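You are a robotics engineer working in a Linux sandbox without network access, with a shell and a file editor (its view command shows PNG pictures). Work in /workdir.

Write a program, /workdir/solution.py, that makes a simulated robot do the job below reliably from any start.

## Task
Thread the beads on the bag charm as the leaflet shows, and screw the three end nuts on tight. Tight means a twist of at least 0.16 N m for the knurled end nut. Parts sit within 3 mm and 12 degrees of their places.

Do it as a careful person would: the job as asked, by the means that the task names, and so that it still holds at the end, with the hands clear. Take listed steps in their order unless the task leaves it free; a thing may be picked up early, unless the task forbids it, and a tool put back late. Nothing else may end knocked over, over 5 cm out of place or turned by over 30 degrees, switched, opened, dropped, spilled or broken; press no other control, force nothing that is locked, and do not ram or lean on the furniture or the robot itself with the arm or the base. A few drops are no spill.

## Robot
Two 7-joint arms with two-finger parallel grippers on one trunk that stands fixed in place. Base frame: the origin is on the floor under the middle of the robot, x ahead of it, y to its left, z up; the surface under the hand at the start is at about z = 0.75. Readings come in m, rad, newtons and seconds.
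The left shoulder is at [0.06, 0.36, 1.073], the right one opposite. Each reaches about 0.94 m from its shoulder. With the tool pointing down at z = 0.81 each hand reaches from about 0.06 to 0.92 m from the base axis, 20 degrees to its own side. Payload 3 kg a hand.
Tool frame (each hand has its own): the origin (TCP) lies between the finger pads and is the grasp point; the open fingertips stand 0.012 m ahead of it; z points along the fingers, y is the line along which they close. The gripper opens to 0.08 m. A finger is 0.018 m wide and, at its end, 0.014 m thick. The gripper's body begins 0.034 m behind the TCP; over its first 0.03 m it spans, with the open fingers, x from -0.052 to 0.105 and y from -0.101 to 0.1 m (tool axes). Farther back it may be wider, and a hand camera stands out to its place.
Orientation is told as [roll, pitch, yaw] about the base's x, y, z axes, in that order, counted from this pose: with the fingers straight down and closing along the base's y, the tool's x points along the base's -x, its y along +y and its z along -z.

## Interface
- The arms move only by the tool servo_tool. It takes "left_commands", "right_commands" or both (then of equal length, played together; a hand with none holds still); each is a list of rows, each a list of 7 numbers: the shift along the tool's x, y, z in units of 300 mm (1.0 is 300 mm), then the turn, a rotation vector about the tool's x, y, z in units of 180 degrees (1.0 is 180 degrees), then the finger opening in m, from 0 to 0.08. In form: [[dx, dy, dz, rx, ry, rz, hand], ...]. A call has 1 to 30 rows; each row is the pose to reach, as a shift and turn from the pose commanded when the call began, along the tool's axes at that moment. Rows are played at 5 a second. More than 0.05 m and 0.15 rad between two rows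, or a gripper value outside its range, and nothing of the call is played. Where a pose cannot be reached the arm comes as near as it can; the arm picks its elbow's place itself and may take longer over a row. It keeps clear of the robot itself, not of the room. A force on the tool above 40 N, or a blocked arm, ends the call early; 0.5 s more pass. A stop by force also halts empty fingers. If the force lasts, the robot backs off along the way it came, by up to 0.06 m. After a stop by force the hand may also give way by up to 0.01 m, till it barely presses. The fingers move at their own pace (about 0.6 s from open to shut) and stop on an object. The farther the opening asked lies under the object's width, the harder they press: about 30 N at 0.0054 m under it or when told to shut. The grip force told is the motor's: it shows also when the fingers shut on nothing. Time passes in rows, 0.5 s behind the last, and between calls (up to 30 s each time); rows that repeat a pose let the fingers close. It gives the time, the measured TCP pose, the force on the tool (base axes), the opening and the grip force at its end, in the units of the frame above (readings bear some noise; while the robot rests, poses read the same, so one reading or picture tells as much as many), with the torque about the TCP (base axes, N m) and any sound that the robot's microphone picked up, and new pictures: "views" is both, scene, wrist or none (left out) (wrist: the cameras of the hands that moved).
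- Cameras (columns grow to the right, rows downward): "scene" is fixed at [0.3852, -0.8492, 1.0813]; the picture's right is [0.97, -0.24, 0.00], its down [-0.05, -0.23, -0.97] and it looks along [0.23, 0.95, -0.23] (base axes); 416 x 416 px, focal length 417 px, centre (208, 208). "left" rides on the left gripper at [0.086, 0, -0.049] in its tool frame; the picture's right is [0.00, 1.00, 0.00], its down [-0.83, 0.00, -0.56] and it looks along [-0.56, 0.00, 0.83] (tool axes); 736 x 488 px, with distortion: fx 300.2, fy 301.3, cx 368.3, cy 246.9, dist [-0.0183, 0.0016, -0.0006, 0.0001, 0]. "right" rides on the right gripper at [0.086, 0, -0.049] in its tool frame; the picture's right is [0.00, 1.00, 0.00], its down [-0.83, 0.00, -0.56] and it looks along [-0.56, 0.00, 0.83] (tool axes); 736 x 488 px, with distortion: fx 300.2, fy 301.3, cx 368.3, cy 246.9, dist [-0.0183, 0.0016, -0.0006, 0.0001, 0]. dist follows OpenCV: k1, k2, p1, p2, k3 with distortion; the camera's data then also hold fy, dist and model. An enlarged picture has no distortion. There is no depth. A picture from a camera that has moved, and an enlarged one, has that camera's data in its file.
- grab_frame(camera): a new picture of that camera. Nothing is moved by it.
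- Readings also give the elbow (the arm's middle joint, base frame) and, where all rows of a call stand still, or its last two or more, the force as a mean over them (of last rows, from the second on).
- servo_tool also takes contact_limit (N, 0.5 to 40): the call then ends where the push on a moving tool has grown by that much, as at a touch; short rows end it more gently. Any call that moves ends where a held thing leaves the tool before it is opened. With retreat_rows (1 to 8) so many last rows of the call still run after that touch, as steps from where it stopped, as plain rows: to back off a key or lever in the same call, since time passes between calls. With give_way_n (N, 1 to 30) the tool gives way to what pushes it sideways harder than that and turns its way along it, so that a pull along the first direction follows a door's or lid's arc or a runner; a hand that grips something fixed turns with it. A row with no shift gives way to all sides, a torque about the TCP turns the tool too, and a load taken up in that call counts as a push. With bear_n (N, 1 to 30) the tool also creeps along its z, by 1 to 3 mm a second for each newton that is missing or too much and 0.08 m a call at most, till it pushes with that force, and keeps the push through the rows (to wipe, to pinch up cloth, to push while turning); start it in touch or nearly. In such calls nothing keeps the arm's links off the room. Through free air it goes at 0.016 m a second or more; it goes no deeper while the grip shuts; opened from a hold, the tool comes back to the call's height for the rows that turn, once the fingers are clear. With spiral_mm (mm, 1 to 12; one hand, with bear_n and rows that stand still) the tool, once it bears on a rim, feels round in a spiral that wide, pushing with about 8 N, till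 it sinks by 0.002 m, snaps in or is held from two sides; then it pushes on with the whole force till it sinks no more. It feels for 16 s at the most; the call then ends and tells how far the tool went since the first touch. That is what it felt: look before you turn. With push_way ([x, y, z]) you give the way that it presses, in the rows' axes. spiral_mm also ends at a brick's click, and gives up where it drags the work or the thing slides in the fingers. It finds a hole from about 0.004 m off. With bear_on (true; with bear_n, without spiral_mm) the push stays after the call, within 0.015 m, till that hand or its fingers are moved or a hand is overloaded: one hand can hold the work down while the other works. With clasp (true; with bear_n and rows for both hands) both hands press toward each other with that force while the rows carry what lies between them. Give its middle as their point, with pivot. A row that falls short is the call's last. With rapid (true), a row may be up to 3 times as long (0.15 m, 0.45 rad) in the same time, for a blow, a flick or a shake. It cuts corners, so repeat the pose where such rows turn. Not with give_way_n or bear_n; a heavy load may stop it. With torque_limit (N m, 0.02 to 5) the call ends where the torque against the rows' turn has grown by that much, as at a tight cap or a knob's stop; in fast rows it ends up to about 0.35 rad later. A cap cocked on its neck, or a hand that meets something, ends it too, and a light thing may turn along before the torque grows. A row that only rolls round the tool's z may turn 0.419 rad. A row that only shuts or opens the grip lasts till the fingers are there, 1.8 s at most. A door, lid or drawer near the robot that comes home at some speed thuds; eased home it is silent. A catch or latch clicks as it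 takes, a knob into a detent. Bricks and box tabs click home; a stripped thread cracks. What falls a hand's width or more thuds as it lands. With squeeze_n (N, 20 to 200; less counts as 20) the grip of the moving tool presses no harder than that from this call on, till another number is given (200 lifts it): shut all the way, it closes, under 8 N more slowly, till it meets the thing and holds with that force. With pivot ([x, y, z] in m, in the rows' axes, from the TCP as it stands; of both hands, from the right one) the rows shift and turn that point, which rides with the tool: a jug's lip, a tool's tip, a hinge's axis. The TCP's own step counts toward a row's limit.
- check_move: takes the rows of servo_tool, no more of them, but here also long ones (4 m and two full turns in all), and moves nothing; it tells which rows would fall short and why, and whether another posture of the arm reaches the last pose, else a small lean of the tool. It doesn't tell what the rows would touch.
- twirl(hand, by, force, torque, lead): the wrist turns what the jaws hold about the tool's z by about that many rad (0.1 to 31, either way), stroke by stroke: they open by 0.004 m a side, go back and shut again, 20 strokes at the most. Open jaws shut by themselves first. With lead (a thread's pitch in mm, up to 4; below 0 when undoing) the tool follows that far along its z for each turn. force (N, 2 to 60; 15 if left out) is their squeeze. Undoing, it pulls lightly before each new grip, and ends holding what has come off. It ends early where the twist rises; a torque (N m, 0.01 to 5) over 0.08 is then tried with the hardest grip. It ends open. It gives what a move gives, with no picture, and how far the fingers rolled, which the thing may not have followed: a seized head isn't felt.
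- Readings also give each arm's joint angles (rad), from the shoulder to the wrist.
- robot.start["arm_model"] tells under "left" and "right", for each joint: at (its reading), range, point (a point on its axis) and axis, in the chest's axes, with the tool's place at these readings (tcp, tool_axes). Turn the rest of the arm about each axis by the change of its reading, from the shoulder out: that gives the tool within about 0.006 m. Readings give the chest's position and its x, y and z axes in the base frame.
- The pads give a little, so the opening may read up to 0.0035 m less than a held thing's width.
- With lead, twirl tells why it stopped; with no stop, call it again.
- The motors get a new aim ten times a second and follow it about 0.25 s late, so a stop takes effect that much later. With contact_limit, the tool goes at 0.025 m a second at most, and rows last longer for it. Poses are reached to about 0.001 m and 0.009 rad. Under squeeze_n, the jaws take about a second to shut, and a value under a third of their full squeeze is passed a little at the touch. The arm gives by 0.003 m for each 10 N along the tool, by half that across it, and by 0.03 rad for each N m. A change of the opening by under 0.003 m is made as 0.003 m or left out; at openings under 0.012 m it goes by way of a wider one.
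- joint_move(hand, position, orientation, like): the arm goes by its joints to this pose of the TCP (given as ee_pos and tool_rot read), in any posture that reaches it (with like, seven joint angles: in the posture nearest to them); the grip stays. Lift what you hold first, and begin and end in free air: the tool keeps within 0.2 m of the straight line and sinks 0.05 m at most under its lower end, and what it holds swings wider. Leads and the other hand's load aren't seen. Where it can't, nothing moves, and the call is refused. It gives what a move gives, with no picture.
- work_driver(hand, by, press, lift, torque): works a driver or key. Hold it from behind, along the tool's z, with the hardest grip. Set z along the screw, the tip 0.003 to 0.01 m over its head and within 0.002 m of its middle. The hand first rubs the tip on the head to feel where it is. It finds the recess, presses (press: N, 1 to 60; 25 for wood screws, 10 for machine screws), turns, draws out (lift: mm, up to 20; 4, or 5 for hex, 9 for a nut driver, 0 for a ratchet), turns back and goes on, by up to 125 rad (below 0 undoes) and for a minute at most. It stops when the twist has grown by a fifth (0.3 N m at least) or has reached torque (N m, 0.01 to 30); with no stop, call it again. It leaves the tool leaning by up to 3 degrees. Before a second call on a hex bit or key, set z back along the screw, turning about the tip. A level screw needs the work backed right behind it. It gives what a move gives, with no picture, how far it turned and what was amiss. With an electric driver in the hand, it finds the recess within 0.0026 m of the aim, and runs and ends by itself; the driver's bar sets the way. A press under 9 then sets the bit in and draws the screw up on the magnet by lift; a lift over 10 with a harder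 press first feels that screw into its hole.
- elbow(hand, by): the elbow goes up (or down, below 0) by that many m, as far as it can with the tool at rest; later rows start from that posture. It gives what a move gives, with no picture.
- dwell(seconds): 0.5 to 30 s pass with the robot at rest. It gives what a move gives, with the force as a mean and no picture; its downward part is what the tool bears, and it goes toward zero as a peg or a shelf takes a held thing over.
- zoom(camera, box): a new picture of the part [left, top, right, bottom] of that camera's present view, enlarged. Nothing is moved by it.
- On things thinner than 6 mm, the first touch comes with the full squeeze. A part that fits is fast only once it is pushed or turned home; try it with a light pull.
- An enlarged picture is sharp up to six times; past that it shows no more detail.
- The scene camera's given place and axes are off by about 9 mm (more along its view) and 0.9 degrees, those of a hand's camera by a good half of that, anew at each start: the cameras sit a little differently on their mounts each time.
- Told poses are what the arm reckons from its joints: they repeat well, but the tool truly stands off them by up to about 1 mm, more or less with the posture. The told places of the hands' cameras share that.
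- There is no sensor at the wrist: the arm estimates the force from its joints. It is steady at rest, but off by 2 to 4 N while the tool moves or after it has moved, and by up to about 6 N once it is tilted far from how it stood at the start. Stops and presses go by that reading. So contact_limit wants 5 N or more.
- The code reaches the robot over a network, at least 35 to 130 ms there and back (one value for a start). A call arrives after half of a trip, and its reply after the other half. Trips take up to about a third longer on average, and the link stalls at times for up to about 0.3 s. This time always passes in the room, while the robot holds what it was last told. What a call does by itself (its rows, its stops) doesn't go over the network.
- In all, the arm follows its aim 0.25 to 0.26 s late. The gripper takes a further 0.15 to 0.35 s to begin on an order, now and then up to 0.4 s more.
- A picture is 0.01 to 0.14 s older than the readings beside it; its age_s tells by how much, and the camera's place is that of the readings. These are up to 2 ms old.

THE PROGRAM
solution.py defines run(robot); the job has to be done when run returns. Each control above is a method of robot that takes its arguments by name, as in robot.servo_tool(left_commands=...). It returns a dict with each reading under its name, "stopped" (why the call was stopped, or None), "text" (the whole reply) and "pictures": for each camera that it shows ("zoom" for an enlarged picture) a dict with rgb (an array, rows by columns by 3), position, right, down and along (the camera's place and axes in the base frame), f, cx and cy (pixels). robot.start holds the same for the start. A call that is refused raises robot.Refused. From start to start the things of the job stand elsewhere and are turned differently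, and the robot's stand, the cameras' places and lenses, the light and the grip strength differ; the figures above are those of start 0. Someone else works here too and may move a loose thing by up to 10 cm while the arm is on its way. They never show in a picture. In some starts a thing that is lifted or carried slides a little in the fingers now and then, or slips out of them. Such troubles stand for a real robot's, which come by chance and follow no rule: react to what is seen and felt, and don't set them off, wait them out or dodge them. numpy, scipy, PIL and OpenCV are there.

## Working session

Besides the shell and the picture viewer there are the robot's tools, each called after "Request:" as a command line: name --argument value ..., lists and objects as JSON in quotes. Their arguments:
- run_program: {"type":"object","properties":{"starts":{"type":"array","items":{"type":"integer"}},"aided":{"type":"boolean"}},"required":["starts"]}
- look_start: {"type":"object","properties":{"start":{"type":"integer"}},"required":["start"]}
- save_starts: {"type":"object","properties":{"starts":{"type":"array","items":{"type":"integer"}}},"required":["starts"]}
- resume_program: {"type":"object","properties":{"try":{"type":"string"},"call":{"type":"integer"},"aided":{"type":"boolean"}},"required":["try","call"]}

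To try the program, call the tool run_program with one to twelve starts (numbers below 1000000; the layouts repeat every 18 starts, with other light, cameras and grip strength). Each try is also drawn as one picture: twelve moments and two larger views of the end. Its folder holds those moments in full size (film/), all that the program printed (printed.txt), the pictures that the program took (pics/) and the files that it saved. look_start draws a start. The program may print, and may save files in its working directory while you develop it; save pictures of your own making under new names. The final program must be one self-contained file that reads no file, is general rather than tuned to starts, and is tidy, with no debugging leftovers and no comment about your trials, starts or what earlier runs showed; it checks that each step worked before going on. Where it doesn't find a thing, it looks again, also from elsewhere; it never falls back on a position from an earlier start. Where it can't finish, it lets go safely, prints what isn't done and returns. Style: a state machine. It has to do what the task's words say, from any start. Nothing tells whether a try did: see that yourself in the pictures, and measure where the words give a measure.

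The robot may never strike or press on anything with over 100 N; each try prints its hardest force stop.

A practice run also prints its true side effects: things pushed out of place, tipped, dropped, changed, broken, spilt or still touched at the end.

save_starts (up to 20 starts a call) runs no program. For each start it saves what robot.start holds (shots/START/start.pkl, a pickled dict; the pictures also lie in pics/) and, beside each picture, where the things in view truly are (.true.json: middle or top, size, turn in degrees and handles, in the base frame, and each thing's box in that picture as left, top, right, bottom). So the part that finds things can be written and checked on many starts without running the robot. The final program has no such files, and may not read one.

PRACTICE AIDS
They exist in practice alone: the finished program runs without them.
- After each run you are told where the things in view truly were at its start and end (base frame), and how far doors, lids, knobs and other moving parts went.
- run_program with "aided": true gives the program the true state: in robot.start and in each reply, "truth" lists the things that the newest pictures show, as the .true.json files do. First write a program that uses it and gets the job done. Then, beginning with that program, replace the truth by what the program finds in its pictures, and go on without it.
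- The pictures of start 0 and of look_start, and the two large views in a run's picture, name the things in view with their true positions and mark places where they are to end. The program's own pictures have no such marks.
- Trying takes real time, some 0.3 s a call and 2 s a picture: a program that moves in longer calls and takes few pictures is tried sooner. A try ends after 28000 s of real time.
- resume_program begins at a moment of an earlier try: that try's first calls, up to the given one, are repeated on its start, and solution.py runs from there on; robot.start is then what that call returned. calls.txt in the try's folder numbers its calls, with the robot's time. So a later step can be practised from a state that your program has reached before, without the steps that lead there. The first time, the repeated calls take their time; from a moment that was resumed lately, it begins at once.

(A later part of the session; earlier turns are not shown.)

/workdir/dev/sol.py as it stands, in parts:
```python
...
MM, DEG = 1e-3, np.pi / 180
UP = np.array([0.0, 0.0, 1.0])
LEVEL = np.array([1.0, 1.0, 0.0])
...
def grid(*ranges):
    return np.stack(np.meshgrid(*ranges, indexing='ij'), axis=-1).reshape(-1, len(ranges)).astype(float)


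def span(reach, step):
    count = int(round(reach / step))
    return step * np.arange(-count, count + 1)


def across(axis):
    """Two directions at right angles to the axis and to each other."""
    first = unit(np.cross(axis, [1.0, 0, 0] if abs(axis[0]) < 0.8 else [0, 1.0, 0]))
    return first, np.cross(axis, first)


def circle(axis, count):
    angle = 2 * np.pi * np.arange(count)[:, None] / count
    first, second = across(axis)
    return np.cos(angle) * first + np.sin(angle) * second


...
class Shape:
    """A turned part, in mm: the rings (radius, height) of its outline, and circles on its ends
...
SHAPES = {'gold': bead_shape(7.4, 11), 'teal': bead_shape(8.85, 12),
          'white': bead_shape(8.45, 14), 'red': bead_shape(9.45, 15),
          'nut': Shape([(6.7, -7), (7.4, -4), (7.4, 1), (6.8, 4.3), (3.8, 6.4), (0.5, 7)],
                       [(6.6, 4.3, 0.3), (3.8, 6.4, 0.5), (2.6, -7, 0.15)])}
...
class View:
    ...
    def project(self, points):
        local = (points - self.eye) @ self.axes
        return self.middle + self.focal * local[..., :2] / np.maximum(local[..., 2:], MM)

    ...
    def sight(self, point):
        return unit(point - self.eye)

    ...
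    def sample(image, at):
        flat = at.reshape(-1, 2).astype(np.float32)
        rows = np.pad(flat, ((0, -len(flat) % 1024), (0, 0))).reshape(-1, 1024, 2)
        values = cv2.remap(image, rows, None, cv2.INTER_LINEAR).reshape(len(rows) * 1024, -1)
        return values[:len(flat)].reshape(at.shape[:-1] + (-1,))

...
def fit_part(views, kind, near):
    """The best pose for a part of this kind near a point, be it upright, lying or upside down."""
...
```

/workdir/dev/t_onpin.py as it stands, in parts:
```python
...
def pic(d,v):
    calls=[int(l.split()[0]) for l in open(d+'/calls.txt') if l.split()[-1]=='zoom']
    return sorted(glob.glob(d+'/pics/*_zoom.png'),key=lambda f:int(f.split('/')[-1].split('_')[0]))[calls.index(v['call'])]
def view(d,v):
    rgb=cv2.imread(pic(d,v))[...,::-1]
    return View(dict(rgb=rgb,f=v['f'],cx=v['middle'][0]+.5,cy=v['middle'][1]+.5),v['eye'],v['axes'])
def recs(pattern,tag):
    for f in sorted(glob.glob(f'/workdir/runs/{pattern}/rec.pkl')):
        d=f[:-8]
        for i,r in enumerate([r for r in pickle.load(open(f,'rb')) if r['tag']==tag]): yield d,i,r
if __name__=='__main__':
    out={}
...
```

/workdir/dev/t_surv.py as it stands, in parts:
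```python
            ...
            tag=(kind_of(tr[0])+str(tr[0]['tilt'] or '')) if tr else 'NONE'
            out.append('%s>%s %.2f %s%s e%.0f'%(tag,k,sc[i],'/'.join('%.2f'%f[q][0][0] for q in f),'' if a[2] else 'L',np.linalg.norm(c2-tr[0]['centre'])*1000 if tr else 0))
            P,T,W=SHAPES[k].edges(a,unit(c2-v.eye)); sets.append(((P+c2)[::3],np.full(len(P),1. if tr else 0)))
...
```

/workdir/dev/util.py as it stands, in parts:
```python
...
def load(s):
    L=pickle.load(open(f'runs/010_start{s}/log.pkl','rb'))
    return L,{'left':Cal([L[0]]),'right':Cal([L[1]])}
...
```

View /workdir/dev/v1.png

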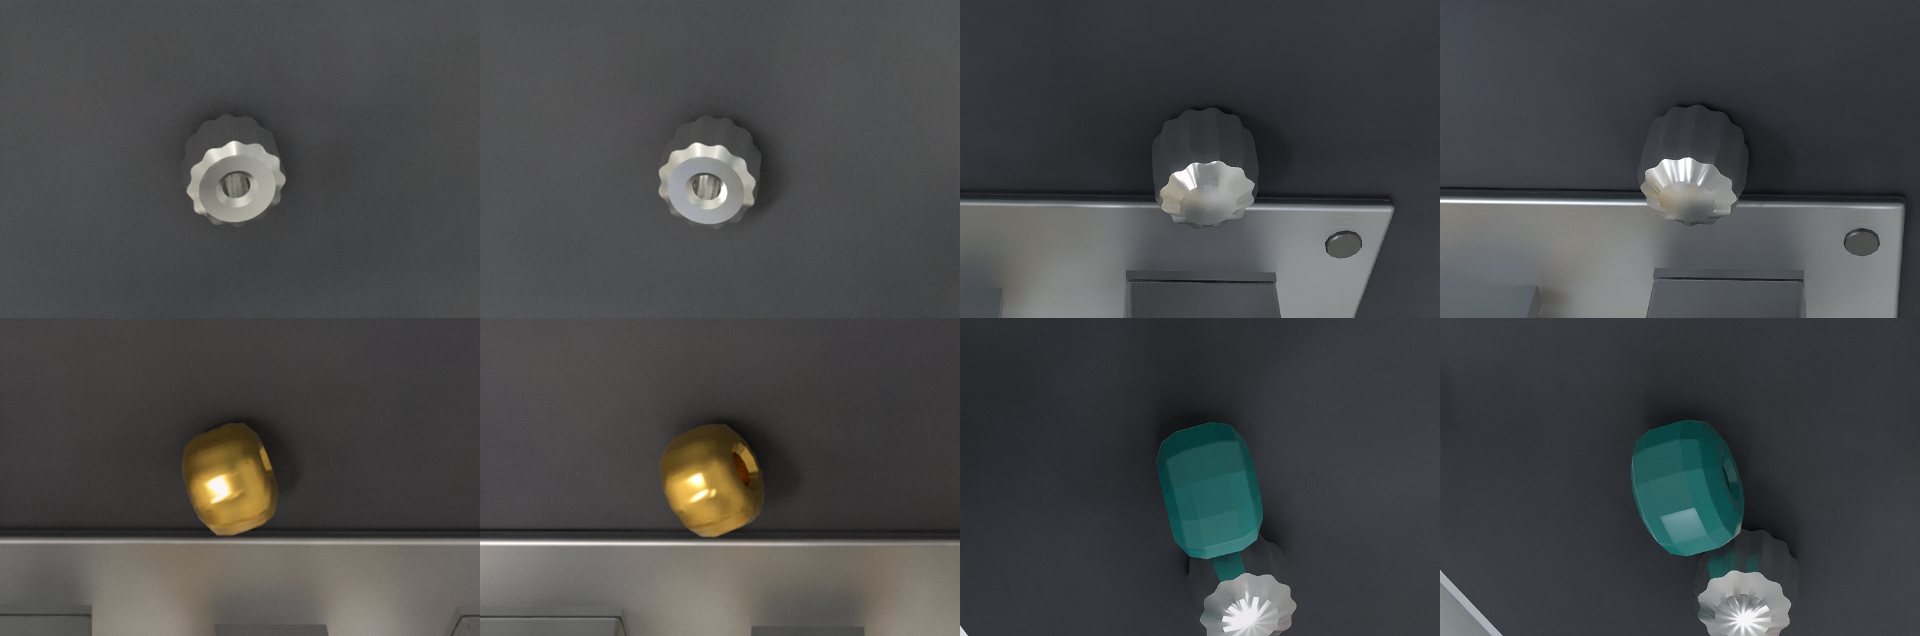

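```bash
cd /workdir/dev; cat > t_wn.py <<'EOF'
from t_onpin import *
_K = {0.015: 'gold', 0.017: 'white', 0.018: 'teal', 0.019: 'red'}
def kind(t): return 'nut' if 'nut' in t['name'] else _K.get((t.get('size') or [0])[0]) if 'bead' in t['name'] else None
def cases():
    for pat in ('016_*','020_*','022_*'):
        for d,i,r in recs(pat,'part'):
            ts=[t for t in r['truth'] if kind(t)]
            c=r['result'][1]
            t=min(ts,key=lambda t:np.linalg.norm(c-t['centre'])) if ts else None
            ok=t is not None and np.linalg.norm(c-t['centre'])<0.008
            yield d,r,(kind(t) if ok else None),(t if ok else None)
if __name__=='__main__':
    import collections
    C=list(cases())
    print(collections.Counter((k,r['result'][0][0]) for d,r,k,t in C))
    for k in ('gold','teal','red','white','nut',None):
        s=np.sort([r['result'][3] for d,r,kk,t in C if kk==k]); print(k,len(s),np.round(s[:6],2),np.round(s[-6:],2))
    sel=[(d,r,k) for d,r,k,t in C if k in('white','nut') and (k!=r['result'][0][0] or t['tilt']>10 or t['centre'][2]<0.762)]
    seen=set(); tiles=[]
    for d,r,k in sel:
        key=(d,tuple(np.round(r['result'][1][:2]*100)))
        if key in seen: continue
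        seen.add(key)
        v=view(d,r['views'][0]); at=v.project(r['result'][1]).astype(int); im=cv2.copyMakeBorder(cv2.imread(pic(d,r['views'][0])),150,150,150,150,cv2.BORDER_CONSTANT)
        im=cv2.resize(im[at[1]:at[1]+300,at[0]:at[0]+300],(180,180)); cv2.putText(im,'%s>%s %.2f'%(k,r['result'][0][0],r['result'][3]),(2,12),0,0.45,(0,255,255),1); tiles.append(im)
    tiles=tiles[:40]; tiles+= [tiles[0]*0]*(-len(tiles)%8)
    cv2.imwrite('v1.png',np.vstack([np.hstack(tiles[i:i+8]) for i in range(0,len(tiles),8)]))
EOF
python3 t_wn.py
```

```text
Counter({('nut', 'nut'): 228, ('gold', 'gold'): 183, ('teal', 'teal'): 159, ('white', 'white'): 124, ('red', 'red'): 42, (None, 'white'): 25, (None, 'nut'): 19, ('white', 'nut'): 18, ('nut', 'white'): 16, (None, 'teal'): 3, (None, 'red'): 1, ('teal', 'nut'): 1})
gold 183 [0.69 0.85 0.94 0.94 0.95 0.95] [1.31 1.32 1.33 1.33 1.34 1.34]
teal 160 [0.38 0.65 0.75 0.83 0.9  0.91] [1.32 1.33 1.34 1.34 1.35 1.37]
red 42 [0.86 1.11 1.13 1.14 1.16 1.17] [1.32 1.32 1.33 1.34 1.34 1.35]
white 142 [0.52 0.63 0.72 0.73 0.74 0.74] [1.43 1.43 1.43 1.43 1.43 1.43]
nut 244 [0.58 0.59 0.65 0.66 0.66 0.67] [1.03 1.03 1.03 1.03 1.04 1.05]
None 48 [0.02 0.03 0.03 0.04 0.04 0.18] [0.65 0.65 0.66 0.66 1.11 1.12]
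```

View /workdir/dev/v1.png

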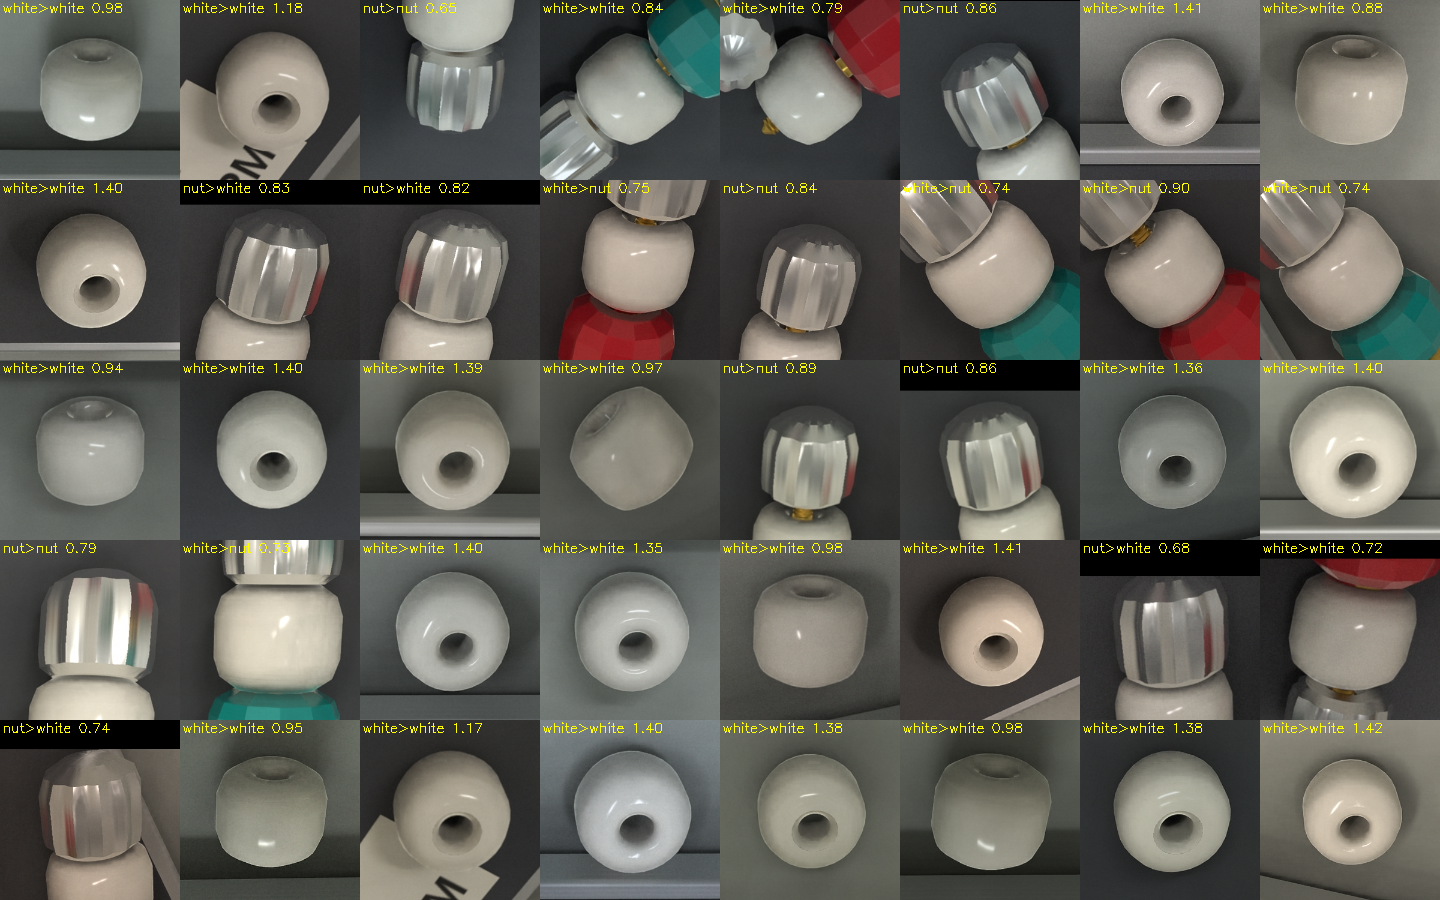

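```bash
cd /workdir/dev; cat > t_wn2.py <<'EOF'
from t_wn import *
def feats(v,c):
    ring=circle(v.sight(c),32)
    spots=c+np.stack([ring*r*MM for r in np.arange(1,6.6,0.5)])
    g=v.sample(v.rgb,v.project(spots)).mean(axis=-1)
    f=g.ravel(); m=np.median(f)
    return np.median(abs(f-m))/m, np.median(abs(g-np.roll(g,1,1)))/m, np.percentile(abs(g-np.roll(g,1,1)),65)/m
out={'white':[],'nut':[]}
for d,r,k,t in cases():
    if k in out:
        f=np.mean([feats(view(d,v),r['result'][1]) for v in r['views']],axis=0)
        out[k].append((*f,t['tilt'],t['centre'][2],d[-11:],r['views'][-1]['call']))
pickle.dump(out,open('/tmp/wn.pkl','wb'))
for j in range(3):
    w=sorted(out['white'],key=lambda x:-x[j]); n=sorted(out['nut'],key=lambda x:x[j])
    print(j,'white top',[(round(float(x[j]),3),x[3],x[5][-2:]) for x in w[:7]],'med',np.median([x[j] for x in w]))
    print(j,'nut low',[(round(float(x[j]),3),x[3],x[5][-2:]) for x in n[:7]],'med',np.median([x[j] for x in n]))
EOF
python3 t_wn2.py
```

```text
0 white top [(0.074, 0, '48'), (0.066, 0, '36'), (0.066, 0, '28'), (0.066, 0, '36'), (0.066, 0, '30'), (0.062, 90, '36'), (0.061, 0, 't4')] med 0.03329676
0 nut low [(0.043, 90, '10'), (0.044, 90, 't9'), (0.048, 89, 't0'), (0.049, 0, 't0'), (0.05, 0, '28'), (0.051, 0, '36'), (0.052, 0, '36')] med 0.07309511
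1 white top [(0.019, 0, '30'), (0.018, 0, '32'), (0.018, 0, '48'), (0.017, 0, '28'), (0.016, 0, '26'), (0.015, 0, '26'), (0.015, 0, '17')] med 0.01164952
1 nut low [(0.012, 0, 't4'), (0.013, 0, 't4'), (0.013, 0, '50'), (0.013, 0, '50'), (0.013, 0, '22'), (0.013, 0, '22'), (0.013, 0, '32')] med 0.017932817
2 white top [(0.027, 0, '30'), (0.026, 0, 't4'), (0.026, 0, '32'), (0.025, 0, '48'), (0.025, 0, '28'), (0.025, 0, '26'), (0.024, 180, 't9')] med 0.018606901
2 nut low [(0.018, 0, 't4'), (0.019, 0, 't4'), (0.021, 0, '39'), (0.021, 0, '50'), (0.021, 0, '36'), (0.021, 0, '50'), (0.021, 0, '22')] med 0.02892787
```

```bash
cd /workdir/dev; cat > t_under.py <<'EOF'
from t_wn import *
tiles=[]
S=[(d,r,t) for d,r,k,t in cases() if k=='nut' and t['tilt']>60 and '016' not in d]
for d,r,t in S: print(d[-11:],r['views'][-1]['call'],t['tilt'],r['result'][0],np.round(r['result'][2],1),round(r['result'][3],2))
d,r,t=[s for s in S if s[2]['tilt']>170][0]
for vv in r['views']:
    v=view(d,vv); c=r['result'][1]*LEVEL+(t['centre'][2]+0.007)*UP
    g=grid(span(12*MM,0.04*MM),span(12*MM,0.04*MM),[0])+c
    im=(v.sample(v.rgb,v.project(g))**2*255).reshape(601,601,3)[...,::-1].astype(np.uint8).copy()
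    for k in range(0,601,25): cv2.line(im,(k,295),(k,305),(0,255,255),1)
    tiles.append(im)
cv2.imwrite('v1.png',np.hstack(tiles))
EOF
python3 t_under.py
```

```text
020_start30 321 89 ('nut',) [ 0.9 -0.4  0. ] 0.81
020_start30 437 89 ('nut',) [ 0.9 -0.5  0. ] 0.81
020_start30 453 89 ('nut',) [ 0.9 -0.5  0. ] 0.89
022_start44 367 89 ('nut',) [-0.9  0.3  0. ] 0.74
022_start44 383 180 ('white',) [0. 0. 1.] 0.83
022_start44 413 180 ('white',) [0. 0. 1.] 0.81
022_start44 504 180 ('white',) [0. 0. 1.] 0.84
022_start44 524 180 ('white',) [0. 0. 1.] 0.83
022_start44 617 180 ('white',) [0. 0. 1.] 0.86
022_start44 637 180 ('white',) [0. 0. 1.] 0.81
022_start44 658 180 ('white',) [0. 0. 1.] 0.88
022_start44 678 180 ('white',) [0. 0. 1.] 0.85
022_start44 699 180 ('white',) [0. 0. 1.] 0.85
022_start44 721 180 ('white',) [0. 0. 1.] 0.85
022_start44 741 180 ('white',) [0. 0. 1.] 0.84
022_start44 762 180 ('white',) [0. 0. 1.] 0.87
```

View /workdir/dev/v1.png

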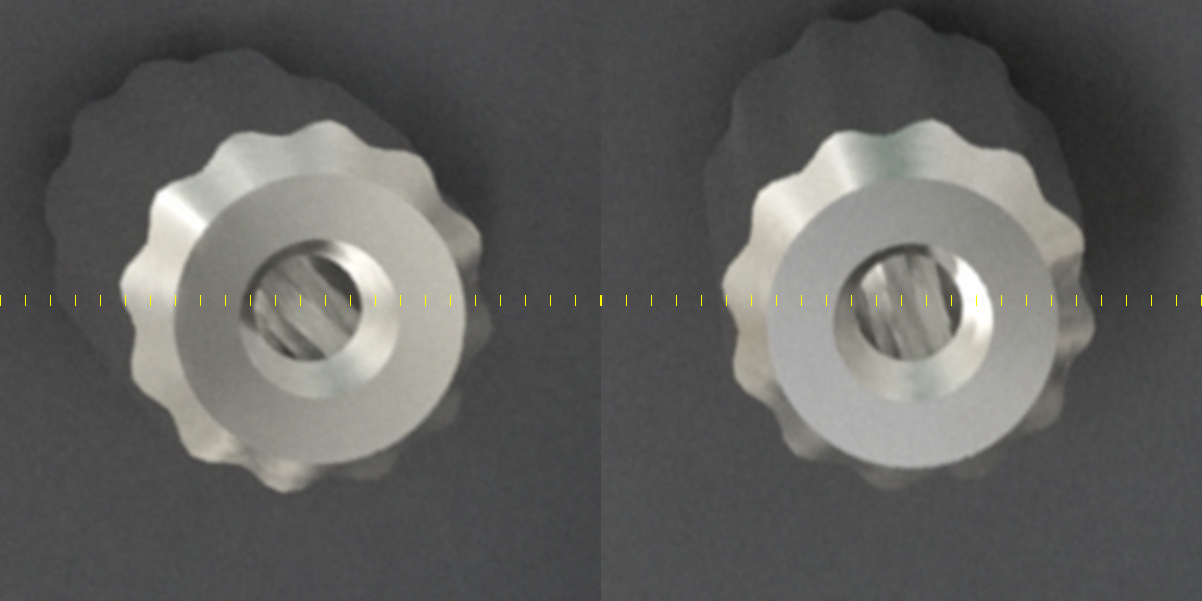

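```bash
cd /workdir/dev; cat > t_wn3.py <<'EOF'
from t_wn import *
import sol
SHAPES['nut']=Shape([(6.7, -7), (7.4, -4), (7.4, 1), (6.8, 4.3), (3.8, 6.4), (0.5, 7)],
                       [(6.6, 4.3, 0.3), (3.8, 6.4, 0.5), (5.8, -7, 0.15), (3.2, -7, 0.15), (2.2, -5.9, 0.6)])
seen=set(); tiles=[]
for d,r,k,t in cases():
    if '016' in d: continue
    if k is None and r['result'][3]>0.55: print('NONE',d[-11:],r['views'][-1]['call'],r['result'][0],np.round(r['result'][1]*1000),round(r['result'][3],2)); continue
    if k not in('white','nut'): continue
    odd=k!=r['result'][0][0] or t['tilt']>10 or r['result'][3]<(0.75 if k=='nut' else 1.15)
    key=(d,tuple(np.round(r['result'][1][:2]*100)))
    if not odd or key in seen: continue
    seen.add(key)
    V=[view(d,v) for v in r['views']]
    w,n=(fit_part(V,kk,r['guess'][1]) for kk in('white','nut'))
    print(d[-11:],r['views'][-1]['call'],k,t['tilt'],'was',r['result'][0][0],round(r['result'][3],2),'| white %.2f'%w.score,np.round(w.axis,1),'nut %.2f'%n.score,np.round(n.axis,1),'err',np.round(1000*((w if k=='white' else n).centre-t['centre']),1), '' if (w.score>n.score)==(k=='white') else 'WRONG')
    if (w.score>n.score)!=(k=='white'):
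        tiles.append(np.hstack([cv2.resize(cv2.imread(pic(d,v)),(480,318)) for v in r['views']]))
if tiles: cv2.imwrite('v1.png',np.vstack(tiles))
EOF
time python3 t_wn3.py
```

```text
020_start18 281 white 90 was white 0.95 | white 0.95 [-0.  1.  0.] nut 0.78 [-0.  1.  0.] err [1.4 2.1 0.2] 
020_start18 300 white 180 was white 1.17 | white 1.17 [0. 0. 1.] nut 1.15 [ 0.  0. -1.] err [-0.2 -0.1 -0.4] 
020_start24 197 white 180 was white 1.38 | white 1.38 [0. 0. 1.] nut 1.32 [ 0.  0. -1.] err [-0.3  0.1 -1. ] 
020_start24 252 white 90 was white 0.98 | white 0.98 [0.1 1.  0. ] nut 0.84 [-0.1 -1.   0. ] err [-1.5  1.   0.2] 
020_start24 267 white 180 was white 1.38 | white 1.38 [0. 0. 1.] nut 1.40 [ 0.  0. -1.] err [ 1.5  0.6 -1. ] WRONG
020_start27 281 nut 0 was nut 0.72 | white 0.55 [0.5 0.9 0. ] nut 0.72 [0. 0. 1.] err [-0.7 -0.  -0. ] 
020_start27 293 white 90 was nut 0.86 | white 0.84 [0.3 1.  0. ] nut 0.86 [0. 0. 1.] err [-1.2 -0.8  1. ] WRONG
020_start27 343 white 180 was white 1.4 | white 1.40 [0. 0. 1.] nut 1.38 [ 0.  0. -1.] err [ 0.4 -0.2  0.4] 
020_start28 347 white 90 was white 0.91 | white 0.91 [ 1. -0.  0.] nut 0.81 [-1. -0.  0.] err [2.4 0.5 0. ] 
020_start28 361 white 180 was white 1.41 | white 1.41 [0. 0. 1.] nut 1.34 [ 0.  0. -1.] err [ 3.4  0.1 -0. ] 
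020_start30 321 nut 89 was nut 0.81 | white 0.74 [-0.9  0.4  0. ] nut 0.88 [ 0.9 -0.5  0. ] err [-1.2 -0.4  0.4] 
020_start30 453 nut 89 was nut 0.89 | white 0.85 [0.5 0.9 0. ] nut 0.89 [ 0.9 -0.5  0. ] err [ 0.8 -1.5  0.6] 
020_start31 246 white 90 was white 0.99 | white 0.99 [0. 1. 0.] nut 0.95 [0. 0. 1.] err [ 0.3 -1.9  0.8] 
020_start31 260 white 180 was white 1.4 | white 1.40 [0. 0. 1.] nut 1.43 [ 0.  0. -1.] err [-0.2 -1.3  0.2] WRONG
020_start32 287 white 90 was white 0.97 | white 0.97 [1.  0.2 0. ] nut 0.88 [1.  0.2 0. ] err [ 1.3 -0.6 -0.8] 
022_start36 277 white 0 was nut 1.22 | white 1.21 [0. 0. 1.] nut 1.25 [ 0.  0. -1.] err [-0.5  1.4  0. ] WRONG
022_start36 289 white 90 was white 0.9 | white 0.90 [-0.  1.  0.] nut 0.75 [-0.  1.  0.] err [ 1.5 -0.2 -0.8] 
022_start36 307 white 180 was white 1.16 | white 1.16 [0. 0. 1.] nut 1.14 [ 0.  0. -1.] err [-0.5  0.5  0. ] 
NONE 022_start36 423 ('white',) [ 681. -117.  760.] 0.65
022_start36 453 nut 0 was nut 0.74 | white 0.43 [0.8 0.6 0. ] nut 0.74 [0. 0. 1.] err [0.9 0.5 0.4] 
NONE 022_start36 533 ('white',) [ 681. -117.  759.] 0.66
NONE 022_start36 637 ('white',) [ 681. -117.  760.] 0.66
NONE 022_start43 222 ('teal',) [717. 126. 767.] 1.11
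022_start43 637 nut 0 was nut 0.59 | white 0.45 [1.  0.3 0. ] nut 0.59 [0. 0. 1.] err [-1.2  1.8 -0.4] 
022_start44 367 nut 89 was nut 0.74 | white 0.68 [-1.   0.3  0. ] nut 0.91 [ 1.  -0.2  0. ] err [-0.4 -0.2  0.2] 
022_start44 383 nut 180 was white 0.83 | white 0.83 [0. 0. 1.] nut 1.05 [ 0.  0. -1.] err [-0.7  0.1  1. ] 
022_start44 489 nut 0 was nut 0.58 | white 0.54 [0.4 0.9 0. ] nut 0.59 [-0.3 -0.9  0. ] err [-2.  -0.4 -2.7] 
NONE 022_start44 642 ('white',) [732. -67. 760.] 0.64
NONE 022_start44 704 ('white',) [732. -67. 758.] 0.65
NONE 022_start44 767 ('white',) [732. -67. 758.] 0.65
022_start48 269 white 180 was white 1.31 | white 1.31 [0. 0. 1.] nut 1.28 [ 0.  0. -1.] err [-0.5 -0.1  0. ] 
022_start48 283 white 180 was white 1.42 | white 1.42 [0. 0. 1.] nut 1.44 [ 0.  0. -1.] err [-1.   0.4 -0.2] WRONG
022_start50 288 white 90 was white 0.98 | white 0.98 [1.  0.2 0. ] nut 0.81 [1.  0.2 0. ] err [ 0.6 -0.6  0.2] 
022_start50 324 white 90 was white 0.89 | white 0.89 [1.  0.3 0. ] nut 0.74 [-1.  -0.3  0. ] err [ 0.5 -0.3  0.4] 
022_start50 435 nut 0 was nut 0.68 | white 0.57 [0.3 1.  0. ] nut 0.68 [0. 0. 1.] err [-0.1 -0.5  0.2] 
022_start51 346 white 0 was white 1.0 | white 1.00 [0. 0. 1.] nut 0.94 [ 0.  0. -1.] err [0.3 1.3 0.1] 
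022_start51 560 nut 0 was nut 0.74 | white 0.55 [ 1. -0.  0.] nut 0.74 [0. 0. 1.] err [-0.   0.9  1.5] 
022_start51 620 nut 0 was nut 0.67 | white 0.48 [1. 0. 0.] nut 0.67 [0. 0. 1.] err [0.4 0.7 0.8] 
NONE 022_start53 214 ('teal',) [617.  79. 767.] 1.12
real	0m50.945s
user	0m52.043s
sys	0m0.762s
```

```bash
cd /workdir/dev; cat > t_wn4.py <<'EOF'
from t_wn import *
P=[]
for d,r,k,t in cases():
    if k in('white','nut'):
        ps=[]
        for vv in r['views']:
            v=view(d,vv); c=r['result'][1]; a,b=across(v.sight(c))
            g=grid(span(9*MM,0.1*MM),span(9*MM,0.1*MM))
            ps.append(v.sample(v.rgb,v.project(c+g@np.array([a,b]))).reshape(181,181,3).astype(np.float16))
        P.append((k,t['tilt'],t['centre'][2],d[-11:],r['views'][-1]['call'],ps))
pickle.dump(P,open('/tmp/patches.pkl','wb'))
EOF
python3 t_wn4.py; cat > t_wn5.py <<'EOF'
import pickle,numpy as np,cv2
P=pickle.load(open('/tmp/patches.pkl','rb'))
yy,xx=np.mgrid[-90:91,-90:91]/10; R=np.hypot(xx,yy)
def F(p):
    g=p.astype(np.float32).mean(axis=2); out={}
    for rad in (6,7):
        m=R<rad; med=np.median(g[m])
        for s1,s2 in ((1.5,4),(2,8),(3,12)):
            h=np.abs(cv2.GaussianBlur(g,(0,0),s1)-cv2.GaussianBlur(g,(0,0),s2))[m]/med
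            for q in (25,40,55): out['dog',rad,s1,q]=np.percentile(h,q)
        for q in (10,20,30): out['spread',rad,q]=np.log(np.percentile(g[m],100-q)/np.percentile(g[m],q))
        for k in (15,25):
            u=(np.clip(g,0,1)*255).astype(np.uint8)
            h=np.abs(cv2.GaussianBlur(g,(0,0),1.5)-cv2.medianBlur(u,k)/255)[m]/med
            out['med',rad,k]=np.percentile(h,75)
    return out
X=[]
for k,tilt,z,d,c,ps in P:
    fs=[F(p) for p in ps]; X.append({key:np.mean([f[key] for f in fs]) for key in fs[0]})
y=np.array([p[0]=='nut' for p in P]); ok=np.array([not(p[3].startswith(('016','/016','s/016')) and p[1]>10 and False) for p in P])
res=[]
for key in X[0]:
    x=np.log([f[key]+1e-5 for f in X]); w,n=np.sort(x[~y]),np.sort(x[y])
    err=min(((w>th).sum()+(n<=th).sum()) for th in x)
    res.append((err,-(n.mean()-w.mean())/np.hypot(n.std(),w.std()),key,np.exp(w[-3:]).round(4),np.exp(n[:3]).round(4)))
for r in sorted(res,key=lambda r:r[:2])[:10]: print(r)
pickle.dump((X,y),open('/tmp/X.pkl','wb'))
EOF
python3 t_wn5.py
```

```text
(np.int64(1), np.float32(-3.0698512), ('dog', 7, 2, 55), array([0.0178, 0.0181, 0.0186], dtype=float32), array([0.0183, 0.0185, 0.0187], dtype=float32))
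(np.int64(5), np.float32(-2.482157), ('dog', 6, 2, 40), array([0.0117, 0.0124, 0.0125], dtype=float32), array([0.0105, 0.0112, 0.0112], dtype=float32))
(np.int64(6), np.float32(-2.5010889), ('dog', 6, 2, 55), array([0.0186, 0.0194, 0.0204], dtype=float32), array([0.0169, 0.0181, 0.0184], dtype=float32))
(np.int64(9), np.float32(-2.6339936), ('dog', 7, 2, 40), array([0.0119, 0.0122, 0.0123], dtype=float32), array([0.0103, 0.0105, 0.0106], dtype=float32))
(np.int64(9), np.float32(-2.5959194), ('dog', 7, 1.5, 55), array([0.008 , 0.0082, 0.0085], dtype=float32), array([0.0053, 0.0054, 0.0055], dtype=float32))
(np.int64(9), np.float64(-2.3222674600831414), ('med', 7, 25), array([0.0254, 0.0259, 0.0263]), array([0.0147, 0.0147, 0.0154]))
(np.int64(9), np.float32(-2.2151535), ('dog', 7, 1.5, 40), array([0.0048, 0.0049, 0.0051], dtype=float32), array([0.0028, 0.0029, 0.003 ], dtype=float32))
(np.int64(9), np.float32(-2.061847), ('dog', 6, 1.5, 55), array([0.0114, 0.0115, 0.0118], dtype=float32), array([0.0052, 0.0056, 0.0058], dtype=float32))
(np.int64(10), np.float64(-2.241824231195009), ('med', 7, 15), array([0.013 , 0.0131, 0.0137]), array([0.0076, 0.0079, 0.008 ]))
(np.int64(10), np.float32(-2.2103648), ('dog', 7, 3, 55), array([0.0362, 0.0374, 0.0383], dtype=float32), array([0.0225, 0.0322, 0.0338], dtype=float32))
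```

```bash
cd /workdir/dev; cat > t_wn6.py <<'EOF'
from t_wn import *
from multiprocessing import Pool
SHAPES['nut']=Shape([(6.7, -7), (7.4, -4), (7.4, 1), (6.8, 4.3), (3.8, 6.4), (0.5, 7)],
                       [(6.6, 4.3, 0.3), (3.8, 6.4, 0.5), (5.8, -7, 0.15), (3.2, -7, 0.15)])
def roughness(view, centre):
    spots = grid(span(9 * MM, MM / 10), span(9 * MM, MM / 10))
    patch = view.sample(view.rgb, view.project(centre + spots @ across(view.sight(centre)))).mean(axis=1)
    fine, coarse = (cv2.GaussianBlur(patch.reshape(181, 181), (0, 0), blur).ravel() for blur in (2, 8))
    inside = np.linalg.norm(spots, axis=1) < 7 * MM
    return np.percentile(np.abs(fine - coarse)[inside], 55) / np.median(patch[inside])
def one(a):
    d,r,k,t=a
    V=[view(d,v) for v in r['views']]
    w,n=(fit_part(V,kk,r['guess'][1]) for kk in('white','nut'))
    b=max(w,n,key=lambda p:p.score)
    return (k,t['tilt'],d[-11:],r['views'][-1]['call'],w.score,n.score,np.mean([roughness(v,b.centre) for v in V]),n.axis[2],w.axis[2])
if __name__=='__main__':
    cv2.setNumThreads(1)
    C=[c for c in cases() if c[2] in('white','nut') and not('016' in c[0] and c[3]['tilt']>10 and c[3]['centre'][2]>0.765 and c[3]['tilt']<170)]
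    R=Pool(2).map(one,C); pickle.dump(R,open('/tmp/wn6.pkl','wb'))
    for g in (0,0.2,0.4,0.6,1,100):
        x=np.array([r[5]-r[4]+g*np.log(r[6]/0.0185) for r in R]); y=np.array([r[0]=='nut' for r in R])
        print(g,np.sort(x[~y])[-4:].round(2),np.sort(x[y])[:4].round(2))
EOF
export OMP_NUM_THREADS=1; time python3 t_wn6.py
```

```text
0 [0.1  0.11 0.11 0.12] [0.04 0.04 0.09 0.09]
0.2 [0.09 0.09 0.1  0.11] [0.09 0.12 0.13 0.14]
0.4 [0.07 0.08 0.08 0.1 ] [0.13 0.16 0.16 0.17]
0.6 [0.06 0.07 0.07 0.08] [0.18 0.18 0.19 0.2 ]
1 [0.04 0.04 0.05 0.06] [0.19 0.22 0.22 0.22]
100 [-3.63 -3.6  -2.15  0.77] [-0.02  1.02  1.92  3.03]
real	4m53.063s
user	9m33.781s
sys	0m3.787s
```

```bash
cd /workdir/dev; python3 - <<'EOF'
import pickle,numpy as np
R=pickle.load(open('/tmp/wn6.pkl','rb'))
for r in R:
    ax=r[7] if r[0]=='nut' else r[8]
    want=np.cos(np.radians(r[1])); want=want if r[0]=='nut' else abs(want)
    if abs(ax-want)>0.5: print('AXIS',r)
X=sorted(R,key=lambda r:r[5]-r[4]+np.log(r[6]/0.021))
i=[k for k,r in enumerate(X) if r[0]=='nut'][0]
for r in X[i-5:i+5]: print(r[0],r[1],r[2],r[3],*np.round(r[4:],3))
EOF
cat > t_one.py <<'EOF'
from t_wn import *
rows=[]
for a in sys.argv[1:]:
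    run,call=a.split(':')
    d,r=[(d,r) for d,i,r in recs(run,'part') if r['views'][-1]['call']==int(call)][0]
    rows.append(np.hstack([cv2.resize(cv2.imread(pic(d,v)),(400,265)) for v in r['views']]))
rows+=[rows[0]*0]*(len(rows)%2)
cv2.imwrite('v1.png',np.vstack([np.hstack(rows[i:i+2]) for i in range(0,len(rows),2)]))
EOF
python3 t_one.py 022_start44:489 022_start43:637 022_start36:277 022_start51:620
```

```text
AXIS ('nut', 0, '022_start44', 489, np.float64(0.5414559638535041), np.float64(0.5859459797319302), np.float32(0.023140274), np.float64(0.0), np.float64(0.0))
white 0 022_start36 409 1.147 1.25 0.017 1.0 1.0
white 0 022_start36 585 1.129 1.241 0.017 1.0 1.0
white 0 022_start36 617 1.149 1.254 0.017 1.0 1.0
white 0 022_start36 439 1.158 1.245 0.018 1.0 1.0
white 0 022_start36 513 1.137 1.261 0.017 1.0 1.0
nut 0 016_start10 480 0.584 0.745 0.019 1.0 0.0
nut 0 020_start32 421 0.672 0.894 0.018 1.0 0.0
nut 0 020_start28 334 0.593 0.783 0.019 1.0 0.0
nut 0 022_start50 479 0.601 0.795 0.019 1.0 0.0
nut 0 016_start10 340 0.603 0.808 0.019 1.0 0.0
```

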